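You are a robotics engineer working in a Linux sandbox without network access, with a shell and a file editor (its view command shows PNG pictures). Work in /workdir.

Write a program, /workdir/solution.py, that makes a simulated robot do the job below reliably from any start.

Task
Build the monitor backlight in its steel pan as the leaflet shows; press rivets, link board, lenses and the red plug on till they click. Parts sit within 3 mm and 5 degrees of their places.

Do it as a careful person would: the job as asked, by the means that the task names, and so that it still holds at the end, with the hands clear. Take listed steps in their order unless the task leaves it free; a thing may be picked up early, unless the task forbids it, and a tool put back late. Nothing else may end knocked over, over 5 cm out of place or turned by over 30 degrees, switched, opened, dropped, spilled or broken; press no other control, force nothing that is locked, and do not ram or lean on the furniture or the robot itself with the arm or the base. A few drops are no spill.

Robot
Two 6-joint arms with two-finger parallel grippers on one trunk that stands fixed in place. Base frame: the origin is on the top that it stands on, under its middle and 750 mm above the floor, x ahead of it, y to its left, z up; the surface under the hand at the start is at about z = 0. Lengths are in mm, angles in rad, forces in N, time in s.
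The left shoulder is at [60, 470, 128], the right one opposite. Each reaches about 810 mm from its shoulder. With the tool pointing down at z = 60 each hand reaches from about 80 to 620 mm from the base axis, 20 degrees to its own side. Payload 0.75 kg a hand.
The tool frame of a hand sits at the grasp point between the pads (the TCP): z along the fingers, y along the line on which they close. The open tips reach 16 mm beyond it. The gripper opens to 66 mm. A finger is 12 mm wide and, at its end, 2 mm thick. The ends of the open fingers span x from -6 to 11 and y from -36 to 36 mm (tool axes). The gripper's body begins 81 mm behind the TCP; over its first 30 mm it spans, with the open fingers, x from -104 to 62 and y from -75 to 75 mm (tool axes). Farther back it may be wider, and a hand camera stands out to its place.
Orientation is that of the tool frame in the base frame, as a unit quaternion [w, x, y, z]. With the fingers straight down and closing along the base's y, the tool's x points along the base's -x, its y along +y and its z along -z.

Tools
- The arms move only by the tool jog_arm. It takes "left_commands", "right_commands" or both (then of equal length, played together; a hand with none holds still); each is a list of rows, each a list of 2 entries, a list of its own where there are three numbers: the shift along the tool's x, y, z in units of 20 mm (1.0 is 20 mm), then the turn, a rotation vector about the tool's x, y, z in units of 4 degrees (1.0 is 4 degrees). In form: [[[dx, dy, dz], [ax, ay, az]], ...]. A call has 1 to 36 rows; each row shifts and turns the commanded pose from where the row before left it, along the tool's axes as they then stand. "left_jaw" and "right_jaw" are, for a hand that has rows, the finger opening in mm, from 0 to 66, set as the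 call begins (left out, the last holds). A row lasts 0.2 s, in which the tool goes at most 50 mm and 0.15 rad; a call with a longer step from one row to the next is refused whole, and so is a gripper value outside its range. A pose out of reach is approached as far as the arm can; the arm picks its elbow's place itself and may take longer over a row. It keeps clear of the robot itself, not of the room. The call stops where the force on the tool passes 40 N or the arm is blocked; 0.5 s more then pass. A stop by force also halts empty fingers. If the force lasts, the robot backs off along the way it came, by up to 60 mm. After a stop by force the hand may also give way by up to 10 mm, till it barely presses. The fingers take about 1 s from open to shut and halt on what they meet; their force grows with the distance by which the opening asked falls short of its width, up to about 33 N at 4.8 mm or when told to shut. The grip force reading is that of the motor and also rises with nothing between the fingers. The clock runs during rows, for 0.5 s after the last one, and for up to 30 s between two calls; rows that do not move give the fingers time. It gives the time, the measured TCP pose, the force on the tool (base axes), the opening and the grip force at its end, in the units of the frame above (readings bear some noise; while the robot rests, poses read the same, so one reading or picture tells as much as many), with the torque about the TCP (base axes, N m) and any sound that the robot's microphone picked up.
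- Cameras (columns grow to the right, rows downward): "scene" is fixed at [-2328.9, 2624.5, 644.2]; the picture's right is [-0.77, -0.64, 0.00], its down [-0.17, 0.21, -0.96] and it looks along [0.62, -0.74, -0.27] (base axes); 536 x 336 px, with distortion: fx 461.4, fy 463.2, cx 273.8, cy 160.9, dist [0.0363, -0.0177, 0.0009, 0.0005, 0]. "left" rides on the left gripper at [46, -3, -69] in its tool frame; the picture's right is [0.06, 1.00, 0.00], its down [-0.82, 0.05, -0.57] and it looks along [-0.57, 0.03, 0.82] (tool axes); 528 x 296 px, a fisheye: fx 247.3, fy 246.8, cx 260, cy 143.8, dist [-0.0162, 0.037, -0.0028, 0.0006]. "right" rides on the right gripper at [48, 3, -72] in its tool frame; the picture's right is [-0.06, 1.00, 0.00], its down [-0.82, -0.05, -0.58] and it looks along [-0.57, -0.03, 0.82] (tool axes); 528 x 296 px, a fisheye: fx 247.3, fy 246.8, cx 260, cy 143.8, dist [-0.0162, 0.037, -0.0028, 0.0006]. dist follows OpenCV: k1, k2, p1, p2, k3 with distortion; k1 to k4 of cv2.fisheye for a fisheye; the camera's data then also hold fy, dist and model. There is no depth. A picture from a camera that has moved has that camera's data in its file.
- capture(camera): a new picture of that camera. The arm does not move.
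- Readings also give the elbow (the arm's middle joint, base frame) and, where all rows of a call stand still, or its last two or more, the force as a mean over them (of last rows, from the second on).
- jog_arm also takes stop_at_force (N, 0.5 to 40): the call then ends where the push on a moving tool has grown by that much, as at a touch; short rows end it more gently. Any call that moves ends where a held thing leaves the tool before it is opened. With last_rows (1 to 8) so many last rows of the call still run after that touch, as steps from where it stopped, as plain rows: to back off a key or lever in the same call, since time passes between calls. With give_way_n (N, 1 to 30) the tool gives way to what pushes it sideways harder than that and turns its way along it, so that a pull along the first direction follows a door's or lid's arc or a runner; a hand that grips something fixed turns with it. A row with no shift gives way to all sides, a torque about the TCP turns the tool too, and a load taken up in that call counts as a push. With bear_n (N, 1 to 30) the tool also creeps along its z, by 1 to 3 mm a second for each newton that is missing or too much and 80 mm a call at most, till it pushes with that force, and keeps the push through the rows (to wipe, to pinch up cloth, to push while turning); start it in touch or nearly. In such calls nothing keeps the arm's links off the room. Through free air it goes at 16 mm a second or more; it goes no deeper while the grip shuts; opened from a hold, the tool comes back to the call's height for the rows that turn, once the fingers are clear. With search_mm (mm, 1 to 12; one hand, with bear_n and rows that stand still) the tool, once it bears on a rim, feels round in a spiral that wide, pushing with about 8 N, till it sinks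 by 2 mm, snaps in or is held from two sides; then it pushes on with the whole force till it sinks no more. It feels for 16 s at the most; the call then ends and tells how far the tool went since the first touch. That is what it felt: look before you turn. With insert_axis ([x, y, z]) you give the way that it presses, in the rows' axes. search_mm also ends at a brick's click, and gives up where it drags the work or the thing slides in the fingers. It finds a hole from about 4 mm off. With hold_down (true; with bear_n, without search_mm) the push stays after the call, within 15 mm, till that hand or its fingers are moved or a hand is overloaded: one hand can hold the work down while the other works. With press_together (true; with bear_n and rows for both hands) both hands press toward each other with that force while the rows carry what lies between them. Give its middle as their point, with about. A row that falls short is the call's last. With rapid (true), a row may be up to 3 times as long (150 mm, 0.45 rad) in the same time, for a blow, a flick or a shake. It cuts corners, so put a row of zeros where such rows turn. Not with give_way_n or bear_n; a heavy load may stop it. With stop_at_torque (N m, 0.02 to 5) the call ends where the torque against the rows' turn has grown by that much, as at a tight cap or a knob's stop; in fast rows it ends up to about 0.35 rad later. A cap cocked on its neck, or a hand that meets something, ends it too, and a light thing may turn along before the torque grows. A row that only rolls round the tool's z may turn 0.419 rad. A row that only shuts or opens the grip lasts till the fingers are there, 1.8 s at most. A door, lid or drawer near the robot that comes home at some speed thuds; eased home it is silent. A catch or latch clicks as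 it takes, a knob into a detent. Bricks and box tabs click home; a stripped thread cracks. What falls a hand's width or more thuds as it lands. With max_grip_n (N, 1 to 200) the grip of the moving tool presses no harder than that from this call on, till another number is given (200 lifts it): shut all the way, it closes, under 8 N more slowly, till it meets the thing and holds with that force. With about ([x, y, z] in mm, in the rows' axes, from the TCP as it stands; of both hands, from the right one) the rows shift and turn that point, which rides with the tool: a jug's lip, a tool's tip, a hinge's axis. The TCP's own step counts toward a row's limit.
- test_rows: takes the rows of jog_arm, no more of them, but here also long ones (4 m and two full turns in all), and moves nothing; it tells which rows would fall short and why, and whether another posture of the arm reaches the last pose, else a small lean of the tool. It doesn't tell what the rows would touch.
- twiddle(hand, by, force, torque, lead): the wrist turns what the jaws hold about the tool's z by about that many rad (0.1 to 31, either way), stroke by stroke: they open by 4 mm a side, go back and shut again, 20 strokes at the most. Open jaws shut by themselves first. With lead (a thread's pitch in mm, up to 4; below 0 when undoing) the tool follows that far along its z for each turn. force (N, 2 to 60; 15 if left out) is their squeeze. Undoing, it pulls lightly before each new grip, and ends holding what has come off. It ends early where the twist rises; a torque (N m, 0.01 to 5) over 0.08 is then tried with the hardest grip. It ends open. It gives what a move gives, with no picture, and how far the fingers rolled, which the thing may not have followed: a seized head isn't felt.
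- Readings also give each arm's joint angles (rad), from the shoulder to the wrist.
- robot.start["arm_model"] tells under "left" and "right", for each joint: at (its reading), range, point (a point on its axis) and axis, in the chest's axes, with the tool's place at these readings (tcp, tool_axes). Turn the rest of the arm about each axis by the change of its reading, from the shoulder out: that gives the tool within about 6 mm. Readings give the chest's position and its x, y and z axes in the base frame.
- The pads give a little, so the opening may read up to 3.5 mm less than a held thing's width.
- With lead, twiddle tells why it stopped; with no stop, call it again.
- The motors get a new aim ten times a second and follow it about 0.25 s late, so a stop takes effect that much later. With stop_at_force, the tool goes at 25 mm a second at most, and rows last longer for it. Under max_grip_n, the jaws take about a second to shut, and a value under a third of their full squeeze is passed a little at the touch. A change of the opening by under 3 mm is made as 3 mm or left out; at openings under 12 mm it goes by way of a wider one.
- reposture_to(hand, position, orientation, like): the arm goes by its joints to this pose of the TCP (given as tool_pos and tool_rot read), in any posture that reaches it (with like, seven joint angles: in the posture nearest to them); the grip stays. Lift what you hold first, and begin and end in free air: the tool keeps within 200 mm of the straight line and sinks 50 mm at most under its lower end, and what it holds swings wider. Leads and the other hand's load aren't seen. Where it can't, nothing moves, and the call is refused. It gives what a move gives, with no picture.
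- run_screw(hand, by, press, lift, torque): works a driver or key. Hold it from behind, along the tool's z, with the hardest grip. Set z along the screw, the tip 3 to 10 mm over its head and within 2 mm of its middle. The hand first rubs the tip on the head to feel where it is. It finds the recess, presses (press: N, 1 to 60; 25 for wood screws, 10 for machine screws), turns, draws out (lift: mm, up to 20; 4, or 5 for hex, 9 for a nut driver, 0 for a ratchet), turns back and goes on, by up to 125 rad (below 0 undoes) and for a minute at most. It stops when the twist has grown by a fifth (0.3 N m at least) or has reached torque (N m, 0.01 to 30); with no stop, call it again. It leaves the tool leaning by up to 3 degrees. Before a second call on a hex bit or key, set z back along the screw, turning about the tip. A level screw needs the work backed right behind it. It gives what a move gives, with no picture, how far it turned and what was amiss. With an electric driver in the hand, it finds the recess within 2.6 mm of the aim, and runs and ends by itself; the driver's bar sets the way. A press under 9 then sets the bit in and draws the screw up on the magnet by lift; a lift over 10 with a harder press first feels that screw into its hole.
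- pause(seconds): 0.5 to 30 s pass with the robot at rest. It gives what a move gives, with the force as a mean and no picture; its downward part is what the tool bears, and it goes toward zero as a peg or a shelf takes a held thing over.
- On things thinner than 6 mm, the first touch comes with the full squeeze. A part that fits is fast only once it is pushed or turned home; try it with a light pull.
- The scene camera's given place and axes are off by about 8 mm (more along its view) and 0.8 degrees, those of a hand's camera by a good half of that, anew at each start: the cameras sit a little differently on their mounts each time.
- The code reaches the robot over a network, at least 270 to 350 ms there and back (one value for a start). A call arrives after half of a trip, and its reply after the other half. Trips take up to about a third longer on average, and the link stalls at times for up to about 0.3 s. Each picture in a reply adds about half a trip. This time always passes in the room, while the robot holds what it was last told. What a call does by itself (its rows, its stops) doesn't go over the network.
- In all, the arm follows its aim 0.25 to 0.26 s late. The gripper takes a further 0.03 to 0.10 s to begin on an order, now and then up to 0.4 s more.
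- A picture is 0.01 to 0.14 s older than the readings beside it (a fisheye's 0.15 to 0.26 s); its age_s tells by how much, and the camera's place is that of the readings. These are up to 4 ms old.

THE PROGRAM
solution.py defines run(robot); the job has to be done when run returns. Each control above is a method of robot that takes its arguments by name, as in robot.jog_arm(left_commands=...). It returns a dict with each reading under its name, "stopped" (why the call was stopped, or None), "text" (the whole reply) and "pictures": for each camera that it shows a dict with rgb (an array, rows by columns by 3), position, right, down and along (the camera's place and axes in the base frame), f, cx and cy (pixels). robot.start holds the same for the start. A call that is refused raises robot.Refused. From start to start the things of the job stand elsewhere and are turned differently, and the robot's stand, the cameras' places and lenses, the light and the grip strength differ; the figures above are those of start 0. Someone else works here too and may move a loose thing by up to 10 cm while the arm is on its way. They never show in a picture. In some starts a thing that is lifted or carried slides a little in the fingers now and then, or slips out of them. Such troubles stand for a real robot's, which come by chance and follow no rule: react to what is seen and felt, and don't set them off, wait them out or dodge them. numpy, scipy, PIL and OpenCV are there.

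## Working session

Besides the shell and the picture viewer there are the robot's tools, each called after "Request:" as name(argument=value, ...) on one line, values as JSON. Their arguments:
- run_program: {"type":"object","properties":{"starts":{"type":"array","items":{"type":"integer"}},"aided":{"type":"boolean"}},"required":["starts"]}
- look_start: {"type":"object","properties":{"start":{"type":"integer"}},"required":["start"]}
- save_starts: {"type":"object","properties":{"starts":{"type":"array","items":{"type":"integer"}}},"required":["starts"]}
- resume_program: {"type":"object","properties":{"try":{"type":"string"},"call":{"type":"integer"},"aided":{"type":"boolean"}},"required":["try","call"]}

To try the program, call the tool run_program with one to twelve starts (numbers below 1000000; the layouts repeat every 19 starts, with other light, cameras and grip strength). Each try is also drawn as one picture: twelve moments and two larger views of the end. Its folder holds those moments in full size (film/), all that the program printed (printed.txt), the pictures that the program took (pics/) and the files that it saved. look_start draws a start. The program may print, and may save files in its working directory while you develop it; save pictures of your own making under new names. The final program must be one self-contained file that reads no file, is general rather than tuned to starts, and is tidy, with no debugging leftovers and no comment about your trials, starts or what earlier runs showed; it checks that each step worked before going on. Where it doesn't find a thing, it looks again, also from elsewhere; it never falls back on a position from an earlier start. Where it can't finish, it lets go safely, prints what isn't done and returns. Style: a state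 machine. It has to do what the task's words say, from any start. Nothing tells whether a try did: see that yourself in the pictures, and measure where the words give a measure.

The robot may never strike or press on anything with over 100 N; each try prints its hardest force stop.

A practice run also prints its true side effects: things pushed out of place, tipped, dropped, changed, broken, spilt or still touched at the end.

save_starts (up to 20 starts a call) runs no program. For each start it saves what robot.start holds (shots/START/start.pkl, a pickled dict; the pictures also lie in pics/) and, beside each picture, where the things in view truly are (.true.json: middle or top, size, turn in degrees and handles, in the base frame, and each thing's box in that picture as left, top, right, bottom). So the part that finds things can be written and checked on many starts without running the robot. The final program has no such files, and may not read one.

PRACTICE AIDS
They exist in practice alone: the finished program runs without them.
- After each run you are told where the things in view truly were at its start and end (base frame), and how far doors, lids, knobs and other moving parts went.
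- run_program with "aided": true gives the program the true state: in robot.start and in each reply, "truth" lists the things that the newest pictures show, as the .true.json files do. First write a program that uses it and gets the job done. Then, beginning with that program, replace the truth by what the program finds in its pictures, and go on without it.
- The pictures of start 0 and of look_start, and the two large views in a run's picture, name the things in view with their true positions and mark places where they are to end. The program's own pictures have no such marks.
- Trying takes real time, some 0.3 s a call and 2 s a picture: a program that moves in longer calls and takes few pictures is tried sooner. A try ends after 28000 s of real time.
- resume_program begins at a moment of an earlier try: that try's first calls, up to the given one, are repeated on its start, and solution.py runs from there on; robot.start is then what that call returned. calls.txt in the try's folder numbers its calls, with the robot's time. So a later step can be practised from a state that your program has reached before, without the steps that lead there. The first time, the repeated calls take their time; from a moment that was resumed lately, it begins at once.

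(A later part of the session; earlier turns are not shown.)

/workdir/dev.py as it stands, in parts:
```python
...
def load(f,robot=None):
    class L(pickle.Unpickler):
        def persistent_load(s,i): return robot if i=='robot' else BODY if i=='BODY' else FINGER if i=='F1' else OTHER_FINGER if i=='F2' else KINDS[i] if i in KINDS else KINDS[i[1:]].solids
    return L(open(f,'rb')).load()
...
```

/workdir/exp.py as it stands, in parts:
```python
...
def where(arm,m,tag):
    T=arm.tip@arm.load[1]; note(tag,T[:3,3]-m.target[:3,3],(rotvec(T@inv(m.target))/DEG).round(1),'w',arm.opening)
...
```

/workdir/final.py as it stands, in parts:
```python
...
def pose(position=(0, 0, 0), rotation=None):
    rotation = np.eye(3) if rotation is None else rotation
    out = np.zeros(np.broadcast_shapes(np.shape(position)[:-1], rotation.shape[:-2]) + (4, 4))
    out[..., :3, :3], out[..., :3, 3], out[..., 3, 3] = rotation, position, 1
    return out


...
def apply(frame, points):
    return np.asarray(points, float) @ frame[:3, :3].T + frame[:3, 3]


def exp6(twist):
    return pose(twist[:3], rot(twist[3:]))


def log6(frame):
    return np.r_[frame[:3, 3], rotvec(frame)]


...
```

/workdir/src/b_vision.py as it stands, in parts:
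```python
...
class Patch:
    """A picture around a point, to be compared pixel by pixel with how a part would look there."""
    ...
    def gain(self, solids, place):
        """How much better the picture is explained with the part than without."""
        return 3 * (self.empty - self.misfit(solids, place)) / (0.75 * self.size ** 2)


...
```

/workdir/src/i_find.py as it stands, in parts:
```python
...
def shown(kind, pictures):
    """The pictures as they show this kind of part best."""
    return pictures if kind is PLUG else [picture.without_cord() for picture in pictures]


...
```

```bash
cd /workdir; cat src/g_parts.py; cat dev.py | head -150; cat stub.py; cat build.py
```

```text
from f_cell import *
# ---------------------------------------------------------------- the parts and how they can be held

STEEPEST, FLATTEST = 43 * DEG, -53 * DEG        # how far the hand can lean before it meets the table


def finger_points(depths=(0, 2, 4.5, 7.5, 11, 15, 20, 26, 33, 40)):
    """Points on both shut fingers, and the way in which each moves as they open."""
    one = np.array([(x, y, -d) for d in depths for y in (0.1 * d, 1.6 + 0.445 * d)
                    for x in np.linspace(-4.95 - 0.356 * d, 4.95 + 0.196 * d, 4)])
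    points = np.r_[one, one * [1, -1, 1]]
    return points, np.repeat([0.5 * EY, -0.5 * EY], len(one), 0)


def body_points():
    """Points on the rest of the hand and the wrist, from between the fingers' ends."""
    rows = [(26, -60, 55), (-35, -66, 55), (20, -88, 78), (-40, -88, 78), (50, -83, 11), (61, -95, 11),
            (-107, -112, 35), (-118, -130, 35), (-80, -155, 35), (20, -115, 78), (-40, -115, 78)]
    rows += [(x, z, 50) for x in (-45, 45) for z in (-170, -240)]
    return np.array([(x, y, z) for x, z, half in rows for y in np.linspace(-half, half, 2 + half // 13)], float)


(FINGER_POINTS, FINGER_WAYS), BODY_POINTS = finger_points(), body_points()
BODY = [Solid(BODY_POINTS, "finger", False)]


class Kind:
    """A kind of part.

    turns: the turns about its z that leave it looking the same (0 for any);
    rests: the turns about its x at which it lies still on a table;
    capture: by how much it may miss its seat and still slide in.
    Heights above its seat: at entry it is just clear of it; below caught it has found the way in;
    at engaged it stays till it is pushed; below firm it can be let go and pressed from above.
    """

    def __init__(self, name, solids, count, turns, rests, capture=0.0, heights=(0, 0, 0, 0)):
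        self.name, self.solids, self.count, self.turns, self.capture = name, solids, count, turns, capture
        self.entry, self.caught, self.engaged, self.firm = heights
        self.points = np.vstack([np.linspace(a, b, 2 + int(norm(b - a) / 3))
                                 for s in solids for a, b in s.points[s.edges[s.sharp, :2]]] + [s.points for s in solids])
        self.points = self.points[np.unique(self.points.round(1), axis=0, return_index=True)[1]]
        self.middle = (self.points.min(0) + self.points.max(0)) / 2
        self.core, self.reach = solids[0].centre, np.linalg.norm(self.points - self.middle, axis=1).max()
        self.rests = [self.lying(about(0, angle * DEG)) for angle in rests]
        self.grasps, self.widths, self.costs = np.zeros((0, 4, 4)), np.zeros(0), np.zeros(0)

    def lying(self, rotation):
        """Its pose with this rotation, its middle over the origin and its lowest point at height 0."""
        middle = rotation @ self.middle
        return pose((-middle[0], -middle[1], -(self.points @ rotation[2]).min()), rotation)

    def allow(self, frame, width, face, leans, cost=0.0, deepest=4.0, avoid=(), floors=None):
        """Adds grasps that close along the frame's y, on two faces of this size that lie width apart.

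        Each goes as deep as the table and the part itself let it.
        """
        patch = apply(frame, [(x * face[0], 0, z * face[1]) for x in np.linspace(-0.5, 0.5, 13)
                              for z in np.linspace(-0.5, 0.5, 15)])
        fingers_open = FINGER_POINTS + FINGER_WAYS * (width + 2.5)
        for lean in leans:
            rotation = frame[:3, :3] @ pointing(0, lean * DEG)
            under = [rest for rest in (self.rests if floors is None else floors) if rest[2, :3] @ rotation[:, 2] < -0.6]
            options = []
            for side in np.arange(-4, 4.1, 1.0):
                for depth in np.arange(deepest, -5, -0.5):
                    tip = pose(patch.mean(0) + rotation @ (side, 0, depth), rotation)
                    points = apply(tip, fingers_open)
                    if (all(apply(rest, points)[:, 2].min() > 1.2 for rest in under)
                            and all(solid.distance(points).min() > 0.9 for solid in self.solids + list(avoid))):
                        x, _, z = apply(inv(tip), patch).T
                        covered = np.mean((z < -0.7) & (x < 4.2 - 0.196 * z) & (x > -4.2 + 0.356 * z))
                        options.append((0.15 / (covered + 0.01) + 0.03 * abs(side), len(options), tip))
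                        break
            if options and min(options)[0] < 1.6:
                self.grasps = np.r_[self.grasps, [min(options)[2]]]
                self.widths, self.costs = np.r_[self.widths, width], np.r_[self.costs, cost + min(options)[0]]

    def equals(self, place):
        """The poses that look the same as this one; of a round part that lies, those with a level y."""
        if self.turns:
            return place @ turned(2, np.arange(self.turns) * 2 * np.pi / self.turns)
        level = np.arctan2(place[2, 1], place[2, 0])
        return place @ turned(2, level + np.arange(24) * np.pi / 12)


PAN = Kind("pan", pan_shape(), 1, 1, ())
BAR = Kind("light bar", bar_shape(), 2, 1, (0,), 0.8, (6.3, 3.1, 0.0, 2.0))
RIVET = Kind("rivet", rivet_shape(), 2, 0, (90, 180), 0.7, (7.0, 5.0, 3.7, 2.0))
LINK = Kind("link board", link_shape(), 1, 2, (0, 63.4, 105), 1.0, (5.6, 3.4, 1.1, 2.4))
LENS = Kind("lens", lens_shape(), 6, 0, (0, 90, 180), 1.6, (3.1, 2.8, 1.2, 2.4))
PLUG = Kind("plug", plug_shape(), 1, 1, (90, -90, 180), 0.9, (6.8, 5.3, 3.8, 3.8))
CORD_ROOT = Solid([(x, 2.2 * np.cos(t), 6.35 + 2.2 * np.sin(t)) for x in (8.9, 16) for t in np.arange(8) * np.pi / 4],
                  "red")


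def list_grasps():
    every, upper, steep = range(-180, 180, 10), range(-90, 91, 10), range(-40, 41, 10)
    sideways, endways = about(2, np.pi / 2), about(0, np.pi / 2)
    for turn in (sideways, sideways.T):
        for y, cost in ((18.0, 0.0), (-37.0, 0.2)):
            BAR.allow(pose((0, y, 1.5), turn), 18.4, (8, 3), range(-20, 21, 10), cost, 2.8, floors=[])
            BAR.allow(pose((0, y, 1.5), turn), 18.4, (8, 3), [0], 1.5, 0.9, floors=[])
    for kind, width, middle, height in ((RIVET, 11.6, 4.5, 8.4), (LENS, 16.8, 3.65, 6.7)):
        kind.allow(pose(middle * EZ), width, (0, height), every,
                   floors=[np.eye(4)] + [rest @ turned(2, a) for rest in kind.rests for a in (np.pi / 2, -np.pi / 2)])
        for turn in (sideways @ endways, sideways @ endways.T):
            for side in (-3.5, 0, 3.5):
                kind.allow(pose(kind.middle + side * turn[:, 0], turn), np.ptp(kind.points[:, 2]), (3, 3), [0],
                           1.0 + 0.2 * abs(side), 3.0, floors=[])
    LINK.allow(pose(5.85 * EZ), 10.8, (18, 7.7), steep)
    LINK.allow(pose(5.85 * EZ, sideways), 18.2, (10.6, 7.7), upper, 0.3,
               floors=[rest @ turned(2, a) for rest in LINK.rests for a in (0, np.pi)])
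    for turn in (np.eye(3), about(2, np.pi)):
        floors = [np.eye(4)] + PLUG.rests
        PLUG.allow(pose(PLUG.core, turn), 11.0, (17.8, 12.7), steep, avoid=[CORD_ROOT], floors=floors[:1])
        PLUG.allow(pose(PLUG.core, turn @ sideways), 17.8, (11, 12.7), every, avoid=[CORD_ROOT], floors=floors)
    for turn in (endways, endways.T):
        PLUG.allow(pose(PLUG.middle, turn), 19.5, (12, 4), range(-180, 180, 20), 1.0, avoid=[CORD_ROOT])


list_grasps()


class Part:
    def __init__(self, kind, place, seated=False):
        self.kind, self.place, self.seated = kind, place, seated
        self.home = False           # it has clicked
        self.shunned = []           # (hand, pose of the fingers) of the grasps that went wrong

    @property
    def middle(self):
        return apply(self.place, self.kind.middle)

    @property
    def thing(self):
        return self.kind.solids, self.place

    @property
    def in_pan(self):
        return bool(np.all(np.abs(apply(self.place, self.kind.points)[:, :2]) < (68, 115), 1).any())


class Seat:
    """Where a part belongs, on the part in another seat."""

    def __init__(self, kind, on, position, part=None):
        self.kind, self.on, self.position, self.part = kind, on, position, part
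        self.tried = False          # a part has been brought here

    @property
    def place(self):
        place = self.on.part.place @ pose(self.position)
        return place if place[0, 0] > 0 else place @ turned(2, np.pi)

    @property
    def drawn(self):
        """Its pose if all that bears it sat exactly as drawn."""
        return self.on.drawn @ pose(self.position) if self.on else self.part.place

    def like(self, place):
        """The seat's pose, turned about its z to be as near to this pose as the part's shape allows."""
        between = self.place[:3, :3].T @ place[:3, :3]
        turn = np.arctan2(between[1, 0] - between[0, 1], between[0, 0] + between[1, 1])
        return self.place @ turned(2, turn - wrap(turn, 2 * np.pi / self.kind.turns) if self.kind.turns else turn)

    def holds(self, place):
        """Whether a part with this pose is in the seat, pressed home or not."""
        off = inv(self.like(place)) @ place
        corners = apply(off, self.kind.points) - self.kind.points
        return bool(np.linalg.norm(corners[:, :2], axis=1).max() < 2.6 and corners[:, 2].min() > -2.6
                    and corners[:, 2].max() < self.kind.firm + 0.7)


def list_seats(pan):
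    """The seats in the leaflet's order; of the lenses, those that are hardest to reach come first."""
    jig = Seat(PAN, None, (0, 0, 0), pan)
    bars = [Seat(BAR, jig, (x, 0, BAR_LEVEL)) for x in (RIB_X, -RIB_X)]
    link = Seat(LINK, jig, (0, BLADE_Y, 25))
    return (bars + [Seat(RIVET, bar, (0, BOSS_Y, 3)) for bar in bars] + [link]
            + [Seat(LENS, bar, (0, y, 3)) for y in LED_YS for bar in bars] + [Seat(PLUG, link, (0, 0, 9.8))])
import sys; sys.path.insert(0,'/workdir/src'); sys.path.insert(0,'/workdir')
import glob,os,importlib
globals().update({k:v for k,v in vars(importlib.import_module(os.path.basename(sorted(glob.glob('/workdir/src/[a-z]_*.py'))[-1])[:-3])).items() if not k.startswith('__')})
import pickle,time,io
np.set_printoptions(suppress=True,linewidth=190,precision=2)
KINDS={k.name:k for k in (PAN,BAR,RIVET,LINK,LENS,PLUG)}; KINDS['bar']=BAR
class Spy:
    """counts and records calls, reports sounds and stops"""
    def __init__(s,robot,n=0,record=False):
        s._r=robot; s.n=n; s.start=robot.start; s.Refused=robot.Refused; s.truth=robot.start.get('truth'); s.clock=0; s.rec=open('replies.pkl','wb') if record else None; s.events=[]
    def __getattr__(s,name):
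        def f(**k):
            try: r=getattr(s._r,name)(**k)
            except s.Refused as e: print('   REFUSED',name,e); s.events.append(f'refused@{s.n}'); raise
            s.n+=1
            if name!='capture': s.clock=r.get('clock')
            if r.get('truth'): s.truth=r['truth']
            if s.rec:
                d=dict(r); d['pictures']={c:{**p,'rgb':cv2.imencode('.png',np.asarray(p['rgb']))[1]} for c,p in (r.get('pictures') or {}).items()}; pickle.dump((s.n,name,k,d),s.rec); s.rec.flush()
            ex={k:v for k,v in r.items() if not k.startswith(('left','right','chest')) and k not in('stopped','text','clock','pictures','taken','truth') and v}
            if ex or r['stopped']:
                print(f'   [call {s.n}]',r['stopped'] or '',ex or '')
                if r['stopped'] or ex!={'heard':'snap'}: s.events.append(f"{str(r['stopped'] or ex.get('heard') or ex)[:28]}@{s.n}")
            return r
        return f
@__import__("functools").lru_cache(1)
def replies(d):
    h=open(d+'/replies.pkl','rb'); out=[]
    while True:
        try: out.append(pickle.load(h))
        except Exception: return out
class Replay:
    class Refused(Exception): pass
    def __init__(s,d,n): s.R=[e for e in replies(d) if e[0]>n]; s.start={}
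    def __getattr__(s,name):
        def f(**k):
            while True:
                n,nm,_,r=s.R.pop(0)
                if nm==name: break
                print('   (replay skips',n,nm,')')
            return {**r,"pictures":{c:{**p,"rgb":cv2.imdecode(p["rgb"],1)} for c,p in r["pictures"].items()}}
        return f
class Dumper(pickle.Pickler):
    def persistent_id(s,o):
        if isinstance(o,Spy): return 'robot'
        if isinstance(o,Kind): return o.name
        if o is BODY: return 'BODY'
        if o is FINGER: return 'F1'
        if o is OTHER_FINGER: return 'F2'
        for k in KINDS.values():
            if o is k.solids: return 'S'+k.name
    def reducer_override(s,o):
        if type(o) is Picture:
            d=dict(vars(o)); d.pop('yuv'); d['rgb']=d['rgb'].astype(np.float16); return _pic,(),d,None,None,_setpic
        if type(o) is Ground:
            import zlib; return _ground,(zlib.compress(o.heights.tobytes(),1),)
        return NotImplemented
def _pic(): return Picture.__new__(Picture)
def _setpic(p,d): p.hiding=[]; p.__dict__.update(d); p.rgb=p.rgb.astype(np.float32); p.tint(1)
def _ground(b):
    import zlib; g=Ground(); g.heights=np.frombuffer(zlib.decompress(b),np.float32).reshape(g.SIZE).copy(); return g
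def save(o,f): 
    with open(f,'wb') as h: Dumper(h).dump(o)
def load(f,robot=None):
    class L(pickle.Unpickler):
        def persistent_load(s,i): return robot if i=='robot' else BODY if i=='BODY' else FINGER if i=='F1' else OTHER_FINGER if i=='F2' else KINDS[i] if i in KINDS else KINDS[i[1:]].solids
    return L(open(f,'rb')).load()
def mark(cell,o=None):
    n=cell.link.robot.n; save(cell if o is None else o,f'at{n}.pkl'); print(f'== call {n} t={cell.link.robot.clock}')
def layout(s):
    import lay
    T=lay.things(s%19); O=np.array([t['centre'] for t in T if 'pan' in t['name']][0],float); O[2]=0
    return [(k,np.array(t['centre'])-O,t) for t in T for k,n in ((RIVET,'rivet'),(LINK,'link'),(LENS,'lens'),(PLUG,'plug')) if n in t['name']]
def show(arm,tag='',ref=None):
    t=arm.tip; print(tag,(t[:3,3]-(0 if ref is None else ref[:3,3])).round(2),'w',arm.opening,'F',arm.reading('wrist_force'))
def crop(p,centre,half=40,scale=6,gain=1.0,things=None,gamma=1.0):
    u,v=p.project(np.array(centre,float)); hx,hy=(half,half) if np.isscalar(half) else half
    M=np.array([[scale,0,(hx-u)*scale],[0,scale,(hy-v)*scale]],float)
    im=cv2.warpAffine(p.rgb[...,::-1].copy(),M,(int(2*hx*scale),int(2*hy*scale)),flags=cv2.INTER_CUBIC)
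    im=np.clip(255*(np.clip(im*gain,0,255)/255)**gamma,0,255).astype(np.uint8)
    if things:
        pts=edge_points(p,things,4/scale)[0]; eye=p.frame[:3,3]
        near=cast(eye,unit(pts-eye),list(things)+p.riders())[0]; pts=pts[near*(np.linalg.norm(pts-eye,axis=1)-.6)<1]
        for x,y in p.project(pts)@M[:,:2].T+M[:,2]:
            if 0<=x<im.shape[1]-1 and 0<=y<im.shape[0]-1: im[int(round(y)),int(round(x))]=(0,255,0)
    return im
def grid(ims,cols,out='/workdir/v/a.png'):
    ims=list(ims)
    while len(ims)%cols: ims.append(ims[0]*0)
    cv2.imwrite(out,np.vstack([np.hstack(ims[i:i+cols]) for i in range(0,len(ims),cols)]))
def ortho(p,z,xs,ys,scale=5,gamma=.8,things=None):
    X,Y=np.meshgrid(np.arange(xs[1],xs[0],-1/scale),np.arange(ys[1],ys[0],-1/scale),indexing='ij')
    px=p.project(np.stack([X,Y,0*X+z],-1)); im=p.sample(px,p.rgb)[...,::-1]*p.inside(px)[...,None]
    im=np.ascontiguousarray(np.clip(255*(np.clip(im,0,255)/255)**gamma,0,255).astype(np.uint8))
    for y in np.arange(np.ceil(ys[0]/10)*10,ys[1],10):
        u=int((ys[1]-y)*scale); cv2.line(im,(u,0),(u,8),(0,0,255)); cv2.putText(im,str(int(y)),(u-10,20),0,.35,(0,0,255))
    return im
WHERE=[None]
def start_number(): return int((WHERE[0] or os.getcwd()).split('start')[-1].split('_')[0])
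def origin():
    import lay
    return np.array([t['centre'] for t in lay.things(start_number()%19) if 'pan' in t['name']][0],float)*[1,1,0]
def true_of(c,part,near=None):
    """(true middle - believed middle, true tilt, true yaw) from the newest picture's truth"""
    word={'link board':'link','light bar':'bar'}.get(part.kind.name,part.kind.name); near=part.middle if near is None else near
    T=[t for t in c.link.robot.truth or [] if word in t['name'] and 'centre' in t]
    if not T: return None
    t=min(T,key=lambda t:norm(t['centre']-origin()-near)); return t['centre']-origin()-near,t.get('tilt'),t.get('yaw')
def surveys():
    fs=glob.glob('/workdir/runs/019_start*/at41.pkl')+glob.glob('/workdir/runs/020_start*/at41.pkl')+glob.glob('/workdir/runs/027_start*/at41.pkl')
    return sorted(((int(f.split('start')[1].split('/')[0]),f) for f in fs),key=lambda e:e[0]%19)
_layout=layout
def layout(s):
    extra={9:[(LENS,np.array([106,-106,12.]),{'yaw':0}),(RIVET,np.array([94,-66,13.]),{'yaw':48})],10:[(LENS,np.array([104,-34,12.]),{'yaw':0})],15:[(RIVET,np.array([141,-118,13.]),{'yaw':13})],16:[(RIVET,np.array([95,-102,13.]),{'yaw':-9})]}
    return _layout(s)+extra.get(s%19,[])

import functools
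@functools.lru_cache(None)
def _origin(s):
    import lay
    return np.array([t['centre'] for t in lay.things(s%19) if 'pan' in t['name']][0],float)*[1,1,0]
def origin(): return _origin(start_number())
SHORT=dict(CALIBRATE='',SURVEY='S',CHOOSE='',INSPECT='i',GRASP='g',LAY='L',ALIGN='a',FIT='f',PUSH='u',CHECK='c',PRESS='P',AUDIT='A',RECOVER='R',GIVE_UP='X',FINISH='.')
TRAIL=[]
def hook(saving=True,until=None):
    for st in State:
        def wrapped(job,st=st,f=getattr(Job,st.name.lower())):
            r=job.cell.link.robot; t0=time.process_time()
            if until and until(job,st): raise SystemExit
            if saving and st not in (State.CALIBRATE,State.SURVEY,State.CHOOSE): save((job,st),f'ck{r.n}_{st.name}.pkl')
            print(f"{st.name} {job.part.kind.name if job.part and st not in (State.CHOOSE,State.SURVEY) else ''} n={r.n} t={r.clock}",flush=True); TRAIL.append(SHORT[st.name])
            out=f(job)
            if st is State.CHOOSE and out is State.INSPECT: TRAIL.append(' '+{BAR:'B',RIVET:'R',LINK:'K',LENS:'L',PLUG:'P'}[job.part.kind]+':')
            if st in (State.INSPECT,State.ALIGN,State.CHECK) and job.part:
                p=job.part; e=true_of(job.cell,p); print('    belief',p.middle.round(1),'tilt',round(np.arccos(np.clip(p.place[2,2],-1,1))/DEG),'truth',e and e[0].round(1),e and e[1],f'cpu {time.process_time()-t0:.1f}')
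            if st is State.SURVEY: print('    parts',*[f"{p.kind.name[:4]}({p.middle[0]:.0f},{p.middle[1]:.0f})" for p in job.cell.parts if not p.seated],f'cpu {time.process_time()-t0:.1f}')
            return out
        setattr(Job,st.name.lower(),wrapped)
    _missed=Search.missed
    def missed(s,o): TRAIL.append('-'); return _missed(s,o)
    Search.missed=missed
def harness(robot,ck=None,until=None):
    import traceback
    out=sys.stdout; sys.stdout=open('log.txt','w'); t0=time.time(); err=''
    robot=Spy(robot,int(os.path.basename(ck)[2:].split('_')[0]) if ck else 0,True); hook(True,until)
    try:
        if ck: job,st=load(ck,robot); job.run(st)
        else: job=Job(robot); job.run()
    except SystemExit: pass
    except Exception: err=traceback.format_exc(); print(err)
import os,sys; os.environ['OPENBLAS_NUM_THREADS']='1'; sys.path.insert(0,'/workdir')
from dev import *
def run(robot):
    harness(robot)
"""src/*.py -> final.py (copy it to solution.py for unaided tries)"""
import ast,glob,re
out=open('/workdir/src/head.txt').read()
for f in sorted(glob.glob('/workdir/src/[a-z]_*.py')):
    text=open(f).read(); lines=text.split('\n'); drop=set()
    for n in ast.walk(ast.parse(text)):
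        if (isinstance(n,ast.Expr) and isinstance(n.value,ast.Call) and getattr(n.value.func,'id','')=='note'
            or isinstance(n,ast.FunctionDef) and n.name=='note' or isinstance(n,ast.ImportFrom) and n.names[0].name=='*'):
            drop|=set(range(n.lineno-1,n.end_lineno))
    out+='\n'.join(l for i,l in enumerate(lines) if i not in drop).strip('\n')+'\n\n\n'
out=out.rstrip('\n')+'\n'
open('/workdir/final.py','w').write(out); compile(out,'final','exec')
print(len(out.split('\n')),'lines; long:',[i+1 for i,l in enumerate(out.split('\n')) if len(l)>120])
```

```bash
cd /workdir; cat t78.py; cat t77.py; ls /tmp/held | wc -l; cat ed.py; cat t36.py; cat lg.sh; tail -20 dev.py | cut -c1-260
```

```text
from dev import *
import contextlib
def evaluate(kind,show=True,pick=None):
    out=[]
    for f in sorted(glob.glob(f'/tmp/held/{kind}_*')):
        if pick and not pick(f): continue
        job,p,mid,tilt,yaw=load(f,None); arm=job.arm; k=job.part.kind; prior=arm.tip@arm.hold
        with contextlib.redirect_stdout(io.StringIO()) as o: ok=job.cell.see_load(arm,p)
        pl=arm.tip@arm.hold; T=lambda q:np.arccos(np.clip(q[2,2],-1,1))/DEG; h=o.getvalue().split('\n')[-2].split()
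        out.append((f,T(pl)-tilt,apply(pl,k.middle)-mid))
        if show: print(os.path.basename(f)[:-4].ljust(16),'lean %3.0f'%(np.arctan2(arm.tip[2,0],-arm.tip[2,2])/DEG),'tilt prior %2.0f est %2.0f true %2d'%(T(prior),T(pl),tilt),'err',(apply(pl,k.middle)-mid).round(1),'prior err',(apply(prior,k.middle)-mid).round(1),h[1:3])
    e=np.array([np.r_[o[1],o[2]] for o in out]); print(kind,len(e),'rms',np.sqrt((e**2).mean(0)),'mean',e.mean(0)); return out
if __name__=='__main__': evaluate(sys.argv[1],len(sys.argv)<3)
"""cache the picture + truth of every ALIGN of a run: /tmp/held/kind_start_n_k.pkl (k = round)"""
from dev import *
import re,contextlib
for d in sorted(glob.glob(f'/workdir/runs/{sys.argv[1]}_start*')):
    s=d.split('start')[1]; WHERE[0]=d; k=0
    for l in open(d+'/log.txt'):
        if l.startswith('GRASP'): k=0
        if l.startswith('ALIGN'):
            k+=1; n=int(re.search(r'n=(\d+)',l)[1]); kind=l.split()[1]
            if kind not in sys.argv[2:] or k>3: continue
            R=[e for e in replies(d) if e[0]>n]; i=next((i for i,e in enumerate(R) if e[1]=='capture'),None)
            if i is None or i>7: continue
            robot=Spy(Replay(d,R[i][0]-1),n); job,st=load(f'{d}/ck{n}_ALIGN.pkl',robot)
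            job.cell.link.readings.update({a:b for a,b in R[i-1][3].items() if a.startswith(('left_','right_'))})
            if R[i][2]['camera']!=job.arm.side: continue
            p=job.cell.look(job.arm); job.part.place=job.arm.tip@job.arm.hold; e=true_of(job.cell,job.part)
            job.pictures=[]; job.cord=None; job.cell.floor=None
            if e: save((job,p,e[0]+job.part.middle,e[1],e[2]),f'/tmp/held/{kind}_{s}_{n}_{k}.pkl')
170
def sub(f,a,b,n=1):
    f='/workdir/src/'+[x for x in __import__('os').listdir('/workdir/src') if x.startswith(f+'_')][0] if len(f)==1 else f
    s=open(f).read(); assert s.count(a)>=1,(f,a); assert n==0 or s.count(a)==1,('many',f,a); open(f,'w').write(s.replace(a,b))
def between(f,a,b,new):
    f='/workdir/src/'+[x for x in __import__('os').listdir('/workdir/src') if x.startswith(f+'_')][0] if len(f)==1 else f
    s=open(f).read(); i=s.index(a); j=s.index(b,i) if b else len(s); open(f,'w').write(s[:i]+new+s[j:])
"""t36.py RUN kind WIDTH : one line per ALIGN..PUSH"""
import re,glob,sys
kind=sys.argv[2]
for f in sorted(glob.glob(f'runs/{sys.argv[1]}_start*/log.txt')):
    s=f.split('start')[1].split('/')[0]; cur=None; out=''; 
    for l in open(f):
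        l=re.sub(r'\[ +','[',re.sub(r' +',' ',l.strip()))
        if re.match(r'[A-Z]{3}',l):
            cur=l.split()
            if out and cur[0] not in('FIT','PUSH','CHECK','PRESS'): print(out[:int(sys.argv[3])]); out=''
            elif out and cur[0] in('PUSH','PRESS'): out+=' '+cur[0][:2]
            continue
        if not cur or cur[1]!=kind: continue
        num=lambda t:[float(v) for v in t.split()]
        br=re.findall(r'\[([^\]]*)\]',l)
        if l.startswith('plan'): lean=l.split()[1][0]+br[0].replace(' ','')
        if cur[0]=='ALIGN':
            if not out: out=f'{s} {cur[-2][2:]} {lean}'
            if l.startswith('held'): h=num(br[0]); out+=' h%s %.1f,%.1f,%.0f'%(l.split()[1],h[0],h[2],h[4])
            if l.startswith('belief') and len(br)>1: out+=' T%.1f,%.1f,%.1f/'%tuple(num(br[1]))+l.split()[l.split().index('tilt')+1]+'/'+l.split()[-3]
        if l.startswith('bearer') and kind=='rivet': out+=' off%.1f'%num(br[1])[0]
        if l.startswith('slide'): out+='~'
        if l.startswith('tap'): out+=' |%.1f,%.1f,%.1f'%tuple(num(br[-1]))
        if l.startswith(('push','trial','poke')): out+=' >%.1f%s'%(num(br[0])[2],'!' if 'True' in l else '')
# lg.sh run start from to : condensed log
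awk -v a="$3" -v b="$4" '$0~a{f=1} b!=""&&$0~b{f=0} f' runs/$1_start$2/log.txt | grep -v "^CHOOSE\|    lower \|cord end\|    load (\|    tilt 0\|trial.*False\|seen .* -[0-9.]* \[" | sed -e 's/  */ /g; s/\[ /[/g; s/ \]/]/g; s/ cpu [0-9.]*//; s/ t=[0-9.]*//; s/ False$//' | awk '/^[A-Z][A-Z]/{printf "\n%s",$0;next}{printf " |%s",$0}' | cut -c1-${W:-420}; echo
def harness(robot,ck=None,until=None):
    import traceback
    out=sys.stdout; sys.stdout=open('log.txt','w'); t0=time.time(); err=''
    robot=Spy(robot,int(os.path.basename(ck)[2:].split('_')[0]) if ck else 0,True); hook(True,until)
    try:
        if ck: job,st=load(ck,robot); job.run(st)
        else: job=Job(robot); job.run()
    except SystemExit: pass
    except Exception: err=traceback.format_exc(); print(err)
    sys.stdout.close(); sys.stdout=out
    print(''.join(TRAIL),f'| {sum(bool(s.part) for s in job.seats)}/12',*robot.events,f'cpu {time.process_time():.0f} real {time.time()-t0:.0f}',err[-500:])
def replay(ck,states=1):
    d=os.path.dirname(ck); WHERE[0]=d; n=int(os.path.basename(ck)[2:].split('_')[0]); robot=Spy(Replay(d,n),n); job,st=load(ck,robot)
    job.seen=[]; _look=Cell.look
    def look(c,a): p=_look(c,a); job.seen.append(p); return p
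    Cell.look=look
    for _ in range(states): st=getattr(job,st.name.lower())(); print('->',st)
    Cell.look=_look
    return job
def case(kind,s,n): return load(glob.glob(f'/tmp/cases/{kind}_{s}_{n}_*.pkl')[0])
```

```bash
cd /workdir; sed -n 1,382p src/b_vision.py | sed -n 150,382p
```

```text
        self.tint(factors)
        return factors

    def riders(self):
        return [(solids, self.frame @ place) for solids, place in self.own] + self.hiding


def cast(eye, rays, things):
    """For each ray the nearest surface: 1/distance, a number for the surface, its paint, its normal."""
    rays = np.ascontiguousarray(rays, np.float32)
    near = np.zeros(len(rays), np.float32)
    label, paint, normal = np.zeros(len(rays), int), np.zeros(len(rays), int), np.tile(EZ, (len(rays), 1))
    for number, (solids, place) in enumerate(things):
        origin = apply(inv(place), eye)
        local = (place[:3, :3].T.astype(np.float32) @ rays.T)
        for count, solid in enumerate(solids):
            to = solid.centre - origin
            reach = to @ to - solid.radius ** 2
            some = (np.flatnonzero(to.astype(np.float32) @ local > np.sqrt(reach)) if reach > 0
                    else np.arange(len(rays)))
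            height = solid.planes[:, :3] @ origin + solid.planes[:, 3]
            front = height > 0
            if not len(some) or not front.any():
                continue
            slopes = (-solid.planes[:, :3] / np.where(np.abs(height) < 1e-6, -1e-6, height)[:, None])
            part = local[:, some]
            entries = slopes[front].astype(np.float32) @ part
            entry = entries.min(0)
            hit = (entry > near[some]) & (entry >= (slopes[~front].astype(np.float32) @ part).max(0))
            plane = np.flatnonzero(front)[entries[:, hit].argmin(0)]
            some = some[hit]
            near[some], paint[some] = entry[hit], solid.paint
            label[some] = (number + 1) * 100000 + count * 100 + solid.surface[plane] % 100
            normal[some] = solid.planes[plane, :3] @ place[:3, :3].T
    return near, label, paint, normal


def edge_points(picture, things, spacing):
    """Points along the sharp edges and outlines of the things, with the edges' directions."""
    eye, found = picture.frame[:3, 3], []
    for number, (solids, place) in enumerate(things):
        origin = apply(inv(place), eye)
        for count, solid in enumerate(solids):
            if solid.tracked:
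                front = solid.planes[:, :3] @ origin + solid.planes[:, 3] > 0
                a, b = front[solid.edges[:, 2]], front[solid.edges[:, 3]]
                ends = solid.edges[(a != b) | (a & solid.sharp), :2]
                found.append(np.c_[apply(place, solid.points[ends]).reshape(-1, 6), ends,
                                   np.full((len(ends), 2), (number, count))])
    found = np.vstack(found)
    start, step = found[:, :3], found[:, 3:6] - found[:, :3]
    length = np.linalg.norm(step, axis=1)
    foot = np.clip(np.sum((eye - start) * step, 1) / length ** 2, 0, 1)
    share = length * picture.focal[0] / np.linalg.norm(start + foot[:, None] * step - eye, axis=1) / spacing
    share = np.minimum(share, 70)
    total = np.r_[0, np.cumsum(share)]
    marks = np.arange(0.5, total[-1])
    edge = np.searchsorted(total, marks) - 1
    along = (marks - total[edge]) / share[edge]
    return start[edge] + along[:, None] * step[edge], unit(step[edge]), np.c_[found[edge, 6:], along]


class Profiles:
    """Short lines across the expected edges, each with how well the picture fits at every shift."""
    HALF, FINE, RUNS = 4, 3, 6

    def __init__(self, picture, moving, fixed, reach, spacing, most, coarse=1):
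        eye, things = picture.frame[:3, 3], list(moving) + list(fixed) + picture.riders()
        points, directions, source = edge_points(picture, moving, spacing)
        pixels = picture.project(points)
        tangent = picture.project(points + 0.2 * directions) - pixels
        distance = np.linalg.norm(points - eye, axis=1)
        keep = np.flatnonzero(picture.inside(pixels, self.HALF * coarse)
                              & (np.linalg.norm(tangent, axis=1) * distance > 0.04 * picture.focal[0]))
        near = cast(eye, unit(points[keep] - eye), things)[0]
        keep = keep[near * (distance[keep] - 0.6) < 1]
        keep = keep[np.linspace(0, len(keep) - 1, min(most, len(keep))).astype(int)]
        self.picture, self.points, self.pixels, self.source = picture, points[keep], pixels[keep], source[keep]
        tangent = unit(tangent[keep])
        self.normals = tangent[:, ::-1] * [1, -1]
        self.shifts = np.arange(-2 * reach, 2 * reach + 1) * 0.5 * coarse
        self.cost = np.zeros((0, len(self.shifts)))
        if len(keep):
            self.compare(things, tangent, reach, coarse)

    def compare(self, things, tangent, reach, coarse):
        picture, count, half = self.picture, len(self.points), self.HALF
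        fine = (np.arange(-(half + 2) * self.FINE, (half + 2) * self.FINE) + 0.5) / self.FINE
        lines = self.pixels[:, None] + coarse * fine[:, None] * self.normals[:, None]
        _, label, paint, normal = cast(picture.frame[:3, 3], picture.rays(lines).reshape(-1, 3), things)
        label, paint, up = (v.reshape(count, -1) for v in (label, paint, normal[:, 2]))
        run = np.c_[np.zeros(count, int), np.cumsum(label[:, 1:] != label[:, :-1], 1)]
        member = np.minimum(run, self.RUNS - 1)[..., None] == np.arange(self.RUNS)
        blur = picture.blur if coarse == 1 else np.hypot(picture.blur / coarse, 0.6)
        kernel = np.exp(-0.5 * ((np.arange(-half, half + 1)[:, None] - fine) / blur) ** 2)
        mix = (kernel / kernel.sum(1, keepdims=True)) @ member
        rows, first = np.arange(count)[:, None], member.argmax(1)
        paint, side = paint[rows, first], np.clip(1 - up[rows, first], 0, 1) * (paint[rows, first] > 0)
        colour = PAINT_YUV[paint] * (1 - 0.4 * side)[..., None]
        spread = PAINT_SPREAD[paint] + 0.25 * side
        image = picture.yuv if coarse == 1 else cv2.GaussianBlur(picture.yuv, (0, 0), 0.6 * coarse)
        steps = np.arange(-2 * (half + reach), 2 * (half + reach) + 1) * 0.5 * coarse
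        lines = self.pixels[:, None] + steps[:, None] * self.normals[:, None]
        seen = sum(picture.sample(lines + k * coarse * tangent[:, None], image) for k in (-1, 0, 1)) / 3
        window = np.arange(len(self.shifts)) + 2 * np.arange(2 * half + 1)[:, None]
        level = np.maximum(seen[:, window[:, 2 * reach], 0].mean(1), 20)
        slope = np.linspace(-1, 1, 2 * half + 1)
        misfit = 0
        for channel in range(3):
            mean = (mix @ colour[..., channel, None])
            own = spread * np.abs(colour[..., channel]) + (4 + 0.07 * colour[..., 0] if channel else 3)
            tint = (mix @ colour[..., 0, None]) * (0.1 if channel else 0)
            noise = (1.2 + 0.012 * level)[:, None, None] ** 2
            cover = ((mix * own[:, None] ** 2) @ mix.transpose(0, 2, 1) + 0.1 * mean * mean.transpose(0, 2, 1)
                     + tint * tint.transpose(0, 2, 1) + noise * (np.eye(len(slope)) + np.outer(slope, slope)))
            miss = seen[:, window, channel] - mean
            misfit = misfit + np.sum(miss * np.linalg.solve(cover, miss), 1)
        self.misfit = misfit
        self.cost = 5.0 * np.log1p(misfit / 12)
        self.cost -= self.cost.min(1, keepdims=True)

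    def measure(self, expected, leeway):
        """Each line's edge position near the expected one, and how much it is to be trusted."""
        shifts, rows = self.shifts, np.arange(len(self.cost))
        pull = self.cost + 0.5 * ((shifts - expected[:, None]) / leeway) ** 2
        best = np.clip(pull.argmin(1), 1, len(shifts) - 2)
        for _ in range(2):
            best = np.clip(best + np.stack([self.cost[rows, best + k] for k in (-1, 0, 1)]).argmin(0) - 1,
                           1, len(shifts) - 2)
        a, b, c = (self.misfit[rows, best + k] for k in (-1, 0, 1))
        step, bend = shifts[1] - shifts[0], np.maximum(a - 2 * b + c, 1e-6)
        found = shifts[best] + step * np.clip(0.5 * (a - c) / bend, -1, 1)
        variance = step ** 2 * ((12 + b) / (5 * bend) + 0.2)
        weight = 1 / variance / (1 + (found - expected) ** 2 / (leeway ** 2 + variance)) ** 2
        return found, weight * (b <= np.minimum(a, c)) / (1 + 0.3 * self.cost[rows, best] + (b / 120) ** 2)


class Patch:
    """A picture around a point, to be compared pixel by pixel with how a part would look there."""
    # The light: on the background, its slopes and the part's shadow; on the part, by its normal; gloss; a tint.
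    USUAL = np.array([1.1, 0, 0, -0.9, 0.35, -0.2, 0.13, 0.65, 25, 15, 0, 0, 0])
    WEIGHTS = np.diag(40 / np.array([0.1, 0.1, 0.1, 0.3, 0.12, 0.12, 0.1, 0.2, 10, 10, 0.05, 0.05, 0.05]) ** 2)
    SUN = unit((-0.3, 0.2, 1))

    def __init__(self, picture, middle, radius, things, fine):
        self.eye, self.fine = picture.frame[:3, 3], fine
        half = radius * picture.focal[0] / norm(middle - self.eye)
        step = max(half / (24 if fine else 15), 1)
        offsets = np.stack(np.meshgrid(*[np.arange(-int(half / step), int(half / step) + 1) * step] * 2), -1)
        pixels, self.size = picture.project(middle).round() + offsets, len(offsets)
        self.rays, across = picture.rays(pixels).reshape(-1, 3), offsets.reshape(-1, 2) / half
        self.near, label, paint, normal = cast(self.eye, self.rays, things + picture.riders())
        self.points = self.eye + self.rays / np.maximum(self.near, 1e-3)[:, None]
        self.blur = np.hypot(picture.blur / step, 0.45)
        seen = picture.sample(pixels, cv2.GaussianBlur(picture.rgb, (0, 0), 0.45 * step))
        self.used = np.flatnonzero(picture.inside(pixels).ravel() & (np.linalg.norm(across, axis=1) < 1))
        behind = PAINT_RGB[paint] * (0.45 + 0.55 * np.clip(normal[:, 2:], 0, 1))
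        for number in np.unique(label):
            mine = label == number
            behind[mine] = np.median(np.r_[seen.reshape(-1, 3)[mine], np.tile(behind[mine].mean(0), (20, 1))], 0)
        self.behind = np.float32(behind[..., None] * np.c_[np.ones(len(across)), across][:, None])
        level = seen.mean(-1)
        self.noise = (1.5 + 0.015 * level + 0.2 * np.hypot(*np.gradient(level))).reshape(-1, 1)[self.used]
        self.seen = self.detail(seen).reshape(-1, 3)[self.used] / self.noise
        self.empty = self.misfit([], np.eye(4))

    def detail(self, image):
        """A fine patch plays down smooth shading, which is never quite as expected."""
        return image - np.float32(0.8) * cv2.GaussianBlur(image, (9, 9), 2.0) if self.fine else image

    def misfit(self, solids, place):
        """How badly the picture is explained with the part in this place, when the light is chosen well."""
        near, _, paint, normal = cast(self.eye, self.rays, [(solids, place)])
        mine, shadow = near > self.near, np.zeros(len(near))
        for solid in solids:
            to = apply(place, solid.centre) - self.points
            span = np.maximum(np.sum(to * to, 1), solid.bulk ** 2)
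            shadow += solid.bulk ** 2 * np.maximum(to @ self.SUN, 0) ** 2 / span ** 2
        terms = np.zeros((len(near), 3, len(self.USUAL)), np.float32)
        terms[..., :3], terms[..., 3] = self.behind, self.behind[..., 0] * np.minimum(shadow, 1)[:, None]
        colour, normal, rays = PAINT_RGB[paint[mine], :, None], normal[mine], self.rays[mine]
        facing, up = -np.sum(normal * rays, 1), np.maximum(normal[:, 2:], 0)
        gloss = np.c_[(1 - facing) ** 2, np.maximum(rays[:, 2] + 2 * facing * normal[:, 2], 0) ** 10]
        terms[mine] = np.concatenate([0 * terms[mine, :, :4], colour * np.c_[up ** 0, normal * up][:, None],
                                      colour ** 0 * gloss[:, None], colour * np.eye(3)], -1)
        terms = self.detail(cv2.GaussianBlur(terms.reshape(self.size, self.size, -1), (5, 5), self.blur)).reshape(terms.shape)
        terms, light = (terms[self.used] / self.noise[..., None]).reshape(-1, len(self.USUAL)), self.USUAL
        for leeway in (40, 8):
            miss = self.seen.ravel() - terms @ np.float32(light)
            rows = terms.T * np.repeat(1 / (1 + np.sum(miss.reshape(-1, 3) ** 2, 1) / leeway), 3)
            light = light + np.linalg.solve(rows @ terms + self.WEIGHTS,
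                                            rows @ miss + self.WEIGHTS @ (self.USUAL - light))
        miss, odd = self.seen - (terms @ np.float32(light)).reshape(-1, 3), light - self.USUAL
        return np.sum(np.log1p(np.sum(miss ** 2, 1) / 4)) + odd @ self.WEIGHTS @ odd / 4

    def gain(self, solids, place):
        """How much better the picture is explained with the part than without."""
        return 3 * (self.empty - self.misfit(solids, place)) / (0.75 * self.size ** 2)


class Fit:
    """Moves things rigidly till their edges lie on those in the pictures.

    The motion is a twist in the frame pivot; sigma says how far each part of it may be expected to go.
    Results: motion (to be applied from the left), spread (of the twist) and support (0 to 1).
    """

    def __init__(self, pictures, moving, fixed, pivot, sigma, stages, spacing=3.0, most=500):
        twist, prior = np.zeros(6), np.diag(1 / np.array(sigma, float) ** 2)
        self.support, self.count, information = 0.0, 0, prior
        for coarse, reach in stages:
            motion = pivot @ exp6(twist) @ inv(pivot)
            placed = [(solids, motion @ place) for solids, place in moving]
            self.lines = [Profiles(p, placed, fixed, reach, spacing * coarse, most, coarse) for p in pictures]
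            self.lines = [lines for lines in self.lines if len(lines.points)]
            if not self.lines:
                break
            slopes = [np.sum(lines.picture.flow(lines.points, pivot @ exp6(twist)) * lines.normals[..., None], 1)
                      for lines in self.lines]
            joined, change = np.vstack(slopes), np.zeros(6)
            for leeway in np.geomspace(0.6 * reach, 0.45, 3 + reach) * coarse:
                found, weight = np.hstack([lines.measure(s @ change, leeway) for lines, s in zip(self.lines, slopes)])
                weight = weight / (1 + len(weight) / 100)
                information = joined.T @ (joined * weight[:, None]) + prior
                change = np.linalg.solve(information, joined.T @ (weight * found) - prior @ twist)
            twist = twist + change
            self.found, self.weight, self.miss = found, weight, found - joined @ change
            self.count = len(found)
            self.support = float(np.mean((np.abs(self.miss) < 0.8 * coarse)
                                         & (weight * (1 + len(weight) / 100) * coarse ** 2 > 0.8)))
        self.twist, self.motion = twist, pivot @ exp6(twist) @ inv(pivot)
        self.cover = np.linalg.inv(information)
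        self.spread = np.sqrt(np.diag(self.cover))
```

```bash
cd /workdir; cat > t79.py <<'E'
"""collect all see_load candidates of cached cases -> /tmp/cands.pkl"""
from dev import *
out=[]
for f in sorted(glob.glob('/tmp/held/*')):
    job,p,mid,tilt,yaw=load(f,None); arm=job.arm; kind=job.part.kind; cell=job.cell
    pivot,things=arm.tip@pose((0,0,-1.5)),cell.things(); turn=0.02 if kind is BAR else 0.05; expected=arm.tip@arm.hold
    picture=shown(kind,[p])[0]; patch=Patch(picture,apply(expected,kind.core),kind.reach+9,things,True); C=[]
    T=lambda q:np.arccos(np.clip(q[2,2],-1,1))/DEG
    for x,z,pitch in ((0,0,0),(2.5,1.3,0),(-2.5,-1.3,0),(0,3,0),(0,0,4),(0,0,-4),(0,1,8),(0,1,-8)):
        start=pivot@exp6(np.array([x,0,z,0,pitch*turn,0.0]))@inv(pivot)@expected
        fit=Fit([picture],[(kind.solids,start)],things,pivot,(0.6,0.4,0.45,0.01,turn,0.02),((2,4),(1,3),(1,2)),2.0)
        pl=fit.motion@start
        C.append(np.r_[fit.support,patch.gain(kind.solids,pl),log6(inv(pivot)@pl@inv(expected)@pivot)[[0,2,4]],T(pl)-tilt,apply(pl,kind.middle)-mid])
    out.append((os.path.basename(f)[:-4],np.array(C),np.r_[T(expected)-tilt,apply(expected,kind.middle)-mid],tilt,np.arctan2(arm.tip[2,0],-arm.tip[2,2])/DEG))
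pickle.dump(out,open('/tmp/cands.pkl','wb'))
E
time OPENBLAS_NUM_THREADS=1 python3 t79.py > /dev/null
cat > t80.py <<'E'
import pickle,numpy as np
np.set_printoptions(suppress=True,linewidth=190,precision=2)
D=pickle.load(open('/tmp/cands.pkl','rb'))
def ev(rule,name):
    s=name.ljust(22)
    for kind in ('rivet','lens','link','plug'):
        E=np.array([C[np.argmax(rule(C))][5:] for n,C,pr,t,l in D if n.startswith(kind)])
        s+=f' {kind} {len(E)} {np.sqrt((E**2).mean(0))} big{np.sum((np.abs(E[:,0])>7)|(np.abs(E[:,1:]).max(1)>2))}'
    print(s)
first=np.arange(8)>0
ev(lambda C:0.6*C[:,0]+C[:,1]*np.where(first,.9,1)-0.05*first,'now')
ev(lambda C:-1.0*first,'first only')
for a in (0.1,0.15,0.2,0.3): ev(lambda C:0.6*C[:,0]+C[:,1]*np.where(first,.9,1)-a*first,f'pen {a}')
for a in (0.8,0.7): ev(lambda C:0.6*C[:,0]+C[:,1]*np.where(first,a,1)-0.05*first,f'fac {a}')
for w in (0.6,1.5,3):
  for a in (0.05,0.1,0.2):
    ev(lambda C:w*C[:,0]+C[:,1]-a*np.log1p((C[:,2]/1)**2+(C[:,3]/.7)**2+(C[:,4]/.07)**2)-0.03*first,f'w{w} maha {a}')
for kind in ('rivet','lens','link','plug'):
    E=np.array([pr for n,C,pr,t,l in D if n.startswith(kind)]); print('prior',kind,np.sqrt((E**2).mean(0)))
E
python3 t80.py
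```

```text
now                    rivet 78 [87.46  0.94  0.81  3.43] big36 lens 71 [15.39  0.96  0.62  1.2 ] big24 link 9 [0.63 0.65 0.65 0.65] big0 plug 12 [4.01 0.49 1.5  0.84] big3
first only             rivet 78 [87.47  0.94  0.81  3.37] big34 lens 71 [19.85  0.78  0.61  1.07] big19 link 9 [0.63 0.65 0.65 0.65] big0 plug 12 [5.78 0.53 1.3  1.02] big3
pen 0.1                rivet 78 [87.46  0.94  0.81  3.42] big35 lens 71 [16.9   0.94  0.62  1.07] big21 link 9 [0.63 0.65 0.65 0.65] big0 plug 12 [4.01 0.49 1.5  0.84] big3
pen 0.15               rivet 78 [87.47  0.94  0.81  3.39] big35 lens 71 [17.05  0.9   0.63  1.05] big19 link 9 [0.63 0.65 0.65 0.65] big0 plug 12 [3.71 0.48 1.35 0.88] big2
pen 0.2                rivet 78 [87.47  0.94  0.81  3.37] big34 lens 71 [17.99  0.9   0.63  1.06] big19 link 9 [0.63 0.65 0.65 0.65] big0 plug 12 [3.45 0.49 1.34 0.93] big2
pen 0.3                rivet 78 [87.47  0.94  0.81  3.37] big34 lens 71 [19.85  0.77  0.62  1.06] big19 link 9 [0.63 0.65 0.65 0.65] big0 plug 12 [3.45 0.49 1.34 0.93] big2
fac 0.8                rivet 78 [87.47  0.94  0.81  3.4 ] big36 lens 71 [16.94  0.94  0.62  1.07] big22 link 9 [0.63 0.65 0.65 0.65] big0 plug 12 [4.01 0.49 1.5  0.84] big3
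fac 0.7                rivet 78 [87.47  0.94  0.81  3.4 ] big36 lens 71 [16.74  0.94  0.63  1.06] big20 link 9 [0.63 0.65 0.65 0.65] big0 plug 12 [3.71 0.48 1.35 0.88] big2
w0.6 maha 0.05         rivet 78 [87.38  0.95  0.81  3.41] big37 lens 71 [17.32  0.87  0.65  1.12] big21 link 9 [0.63 0.65 0.65 0.65] big0 plug 12 [3.42 0.48 1.55 0.82] big2
w0.6 maha 0.1          rivet 78 [87.45  0.94  0.81  3.38] big36 lens 71 [19.57  0.82  0.65  1.1 ] big21 link 9 [0.63 0.65 0.65 0.65] big0 plug 12 [3.42 0.48 1.55 0.82] big2
w0.6 maha 0.2          rivet 78 [87.54  0.97  0.82  3.41] big36 lens 71 [19.9   0.79  0.69  1.09] big21 link 9 [0.63 0.65 0.65 0.65] big0 plug 12 [3.07 0.47 1.4  0.86] big1
w1.5 maha 0.05         rivet 78 [87.35  1.14  0.92  3.46] big41 lens 71 [16.7   0.97  0.63  1.19] big26 link 9 [0.65 0.65 0.66 0.65] big0 plug 12 [3.43 0.48 1.79 0.83] big3
w1.5 maha 0.1          rivet 78 [87.37  1.01  0.88  3.35] big37 lens 71 [17.58  0.95  0.61  1.13] big23 link 9 [0.65 0.65 0.66 0.65] big0 plug 12 [3.42 0.48 1.55 0.82] big2
w1.5 maha 0.2          rivet 78 [87.45  0.94  0.8   3.38] big35 lens 71 [18.19  0.87  0.69  1.11] big22 link 9 [0.65 0.65 0.66 0.65] big0 plug 12 [3.07 0.47 1.42 0.82] big1
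w3 maha 0.05           rivet 78 [87.36  1.28  1.01  3.48] big47 lens 71 [15.22  1.    0.67  1.25] big30 link 9 [0.65 0.65 0.66 0.67] big0 plug 12 [4.15 0.43 1.95 1.18] big6
w3 maha 0.1            rivet 78 [87.37  1.19  0.95  3.48] big41 lens 71 [16.6   0.99  0.69  1.16] big29 link 9 [0.65 0.65 0.66 0.67] big0 plug 12 [3.42 0.48 1.82 0.87] big3
w3 maha 0.2            rivet 78 [87.36  1.01  0.89  3.38] big37 lens 71 [17.53  0.94  0.67  1.15] big23 link 9 [0.65 0.65 0.66 0.67] big0 plug 12 [3.05 0.47 1.42 0.83] big1
prior rivet [88.18  0.94  0.71  3.81]
prior lens [21.25  0.77  0.77  1.17]
prior link [2.8  0.68 0.86 1.17]
prior plug [7.07 0.69 1.29 0.98]
real	0m37.684s
user	0m37.064s
sys	0m0.302s
```

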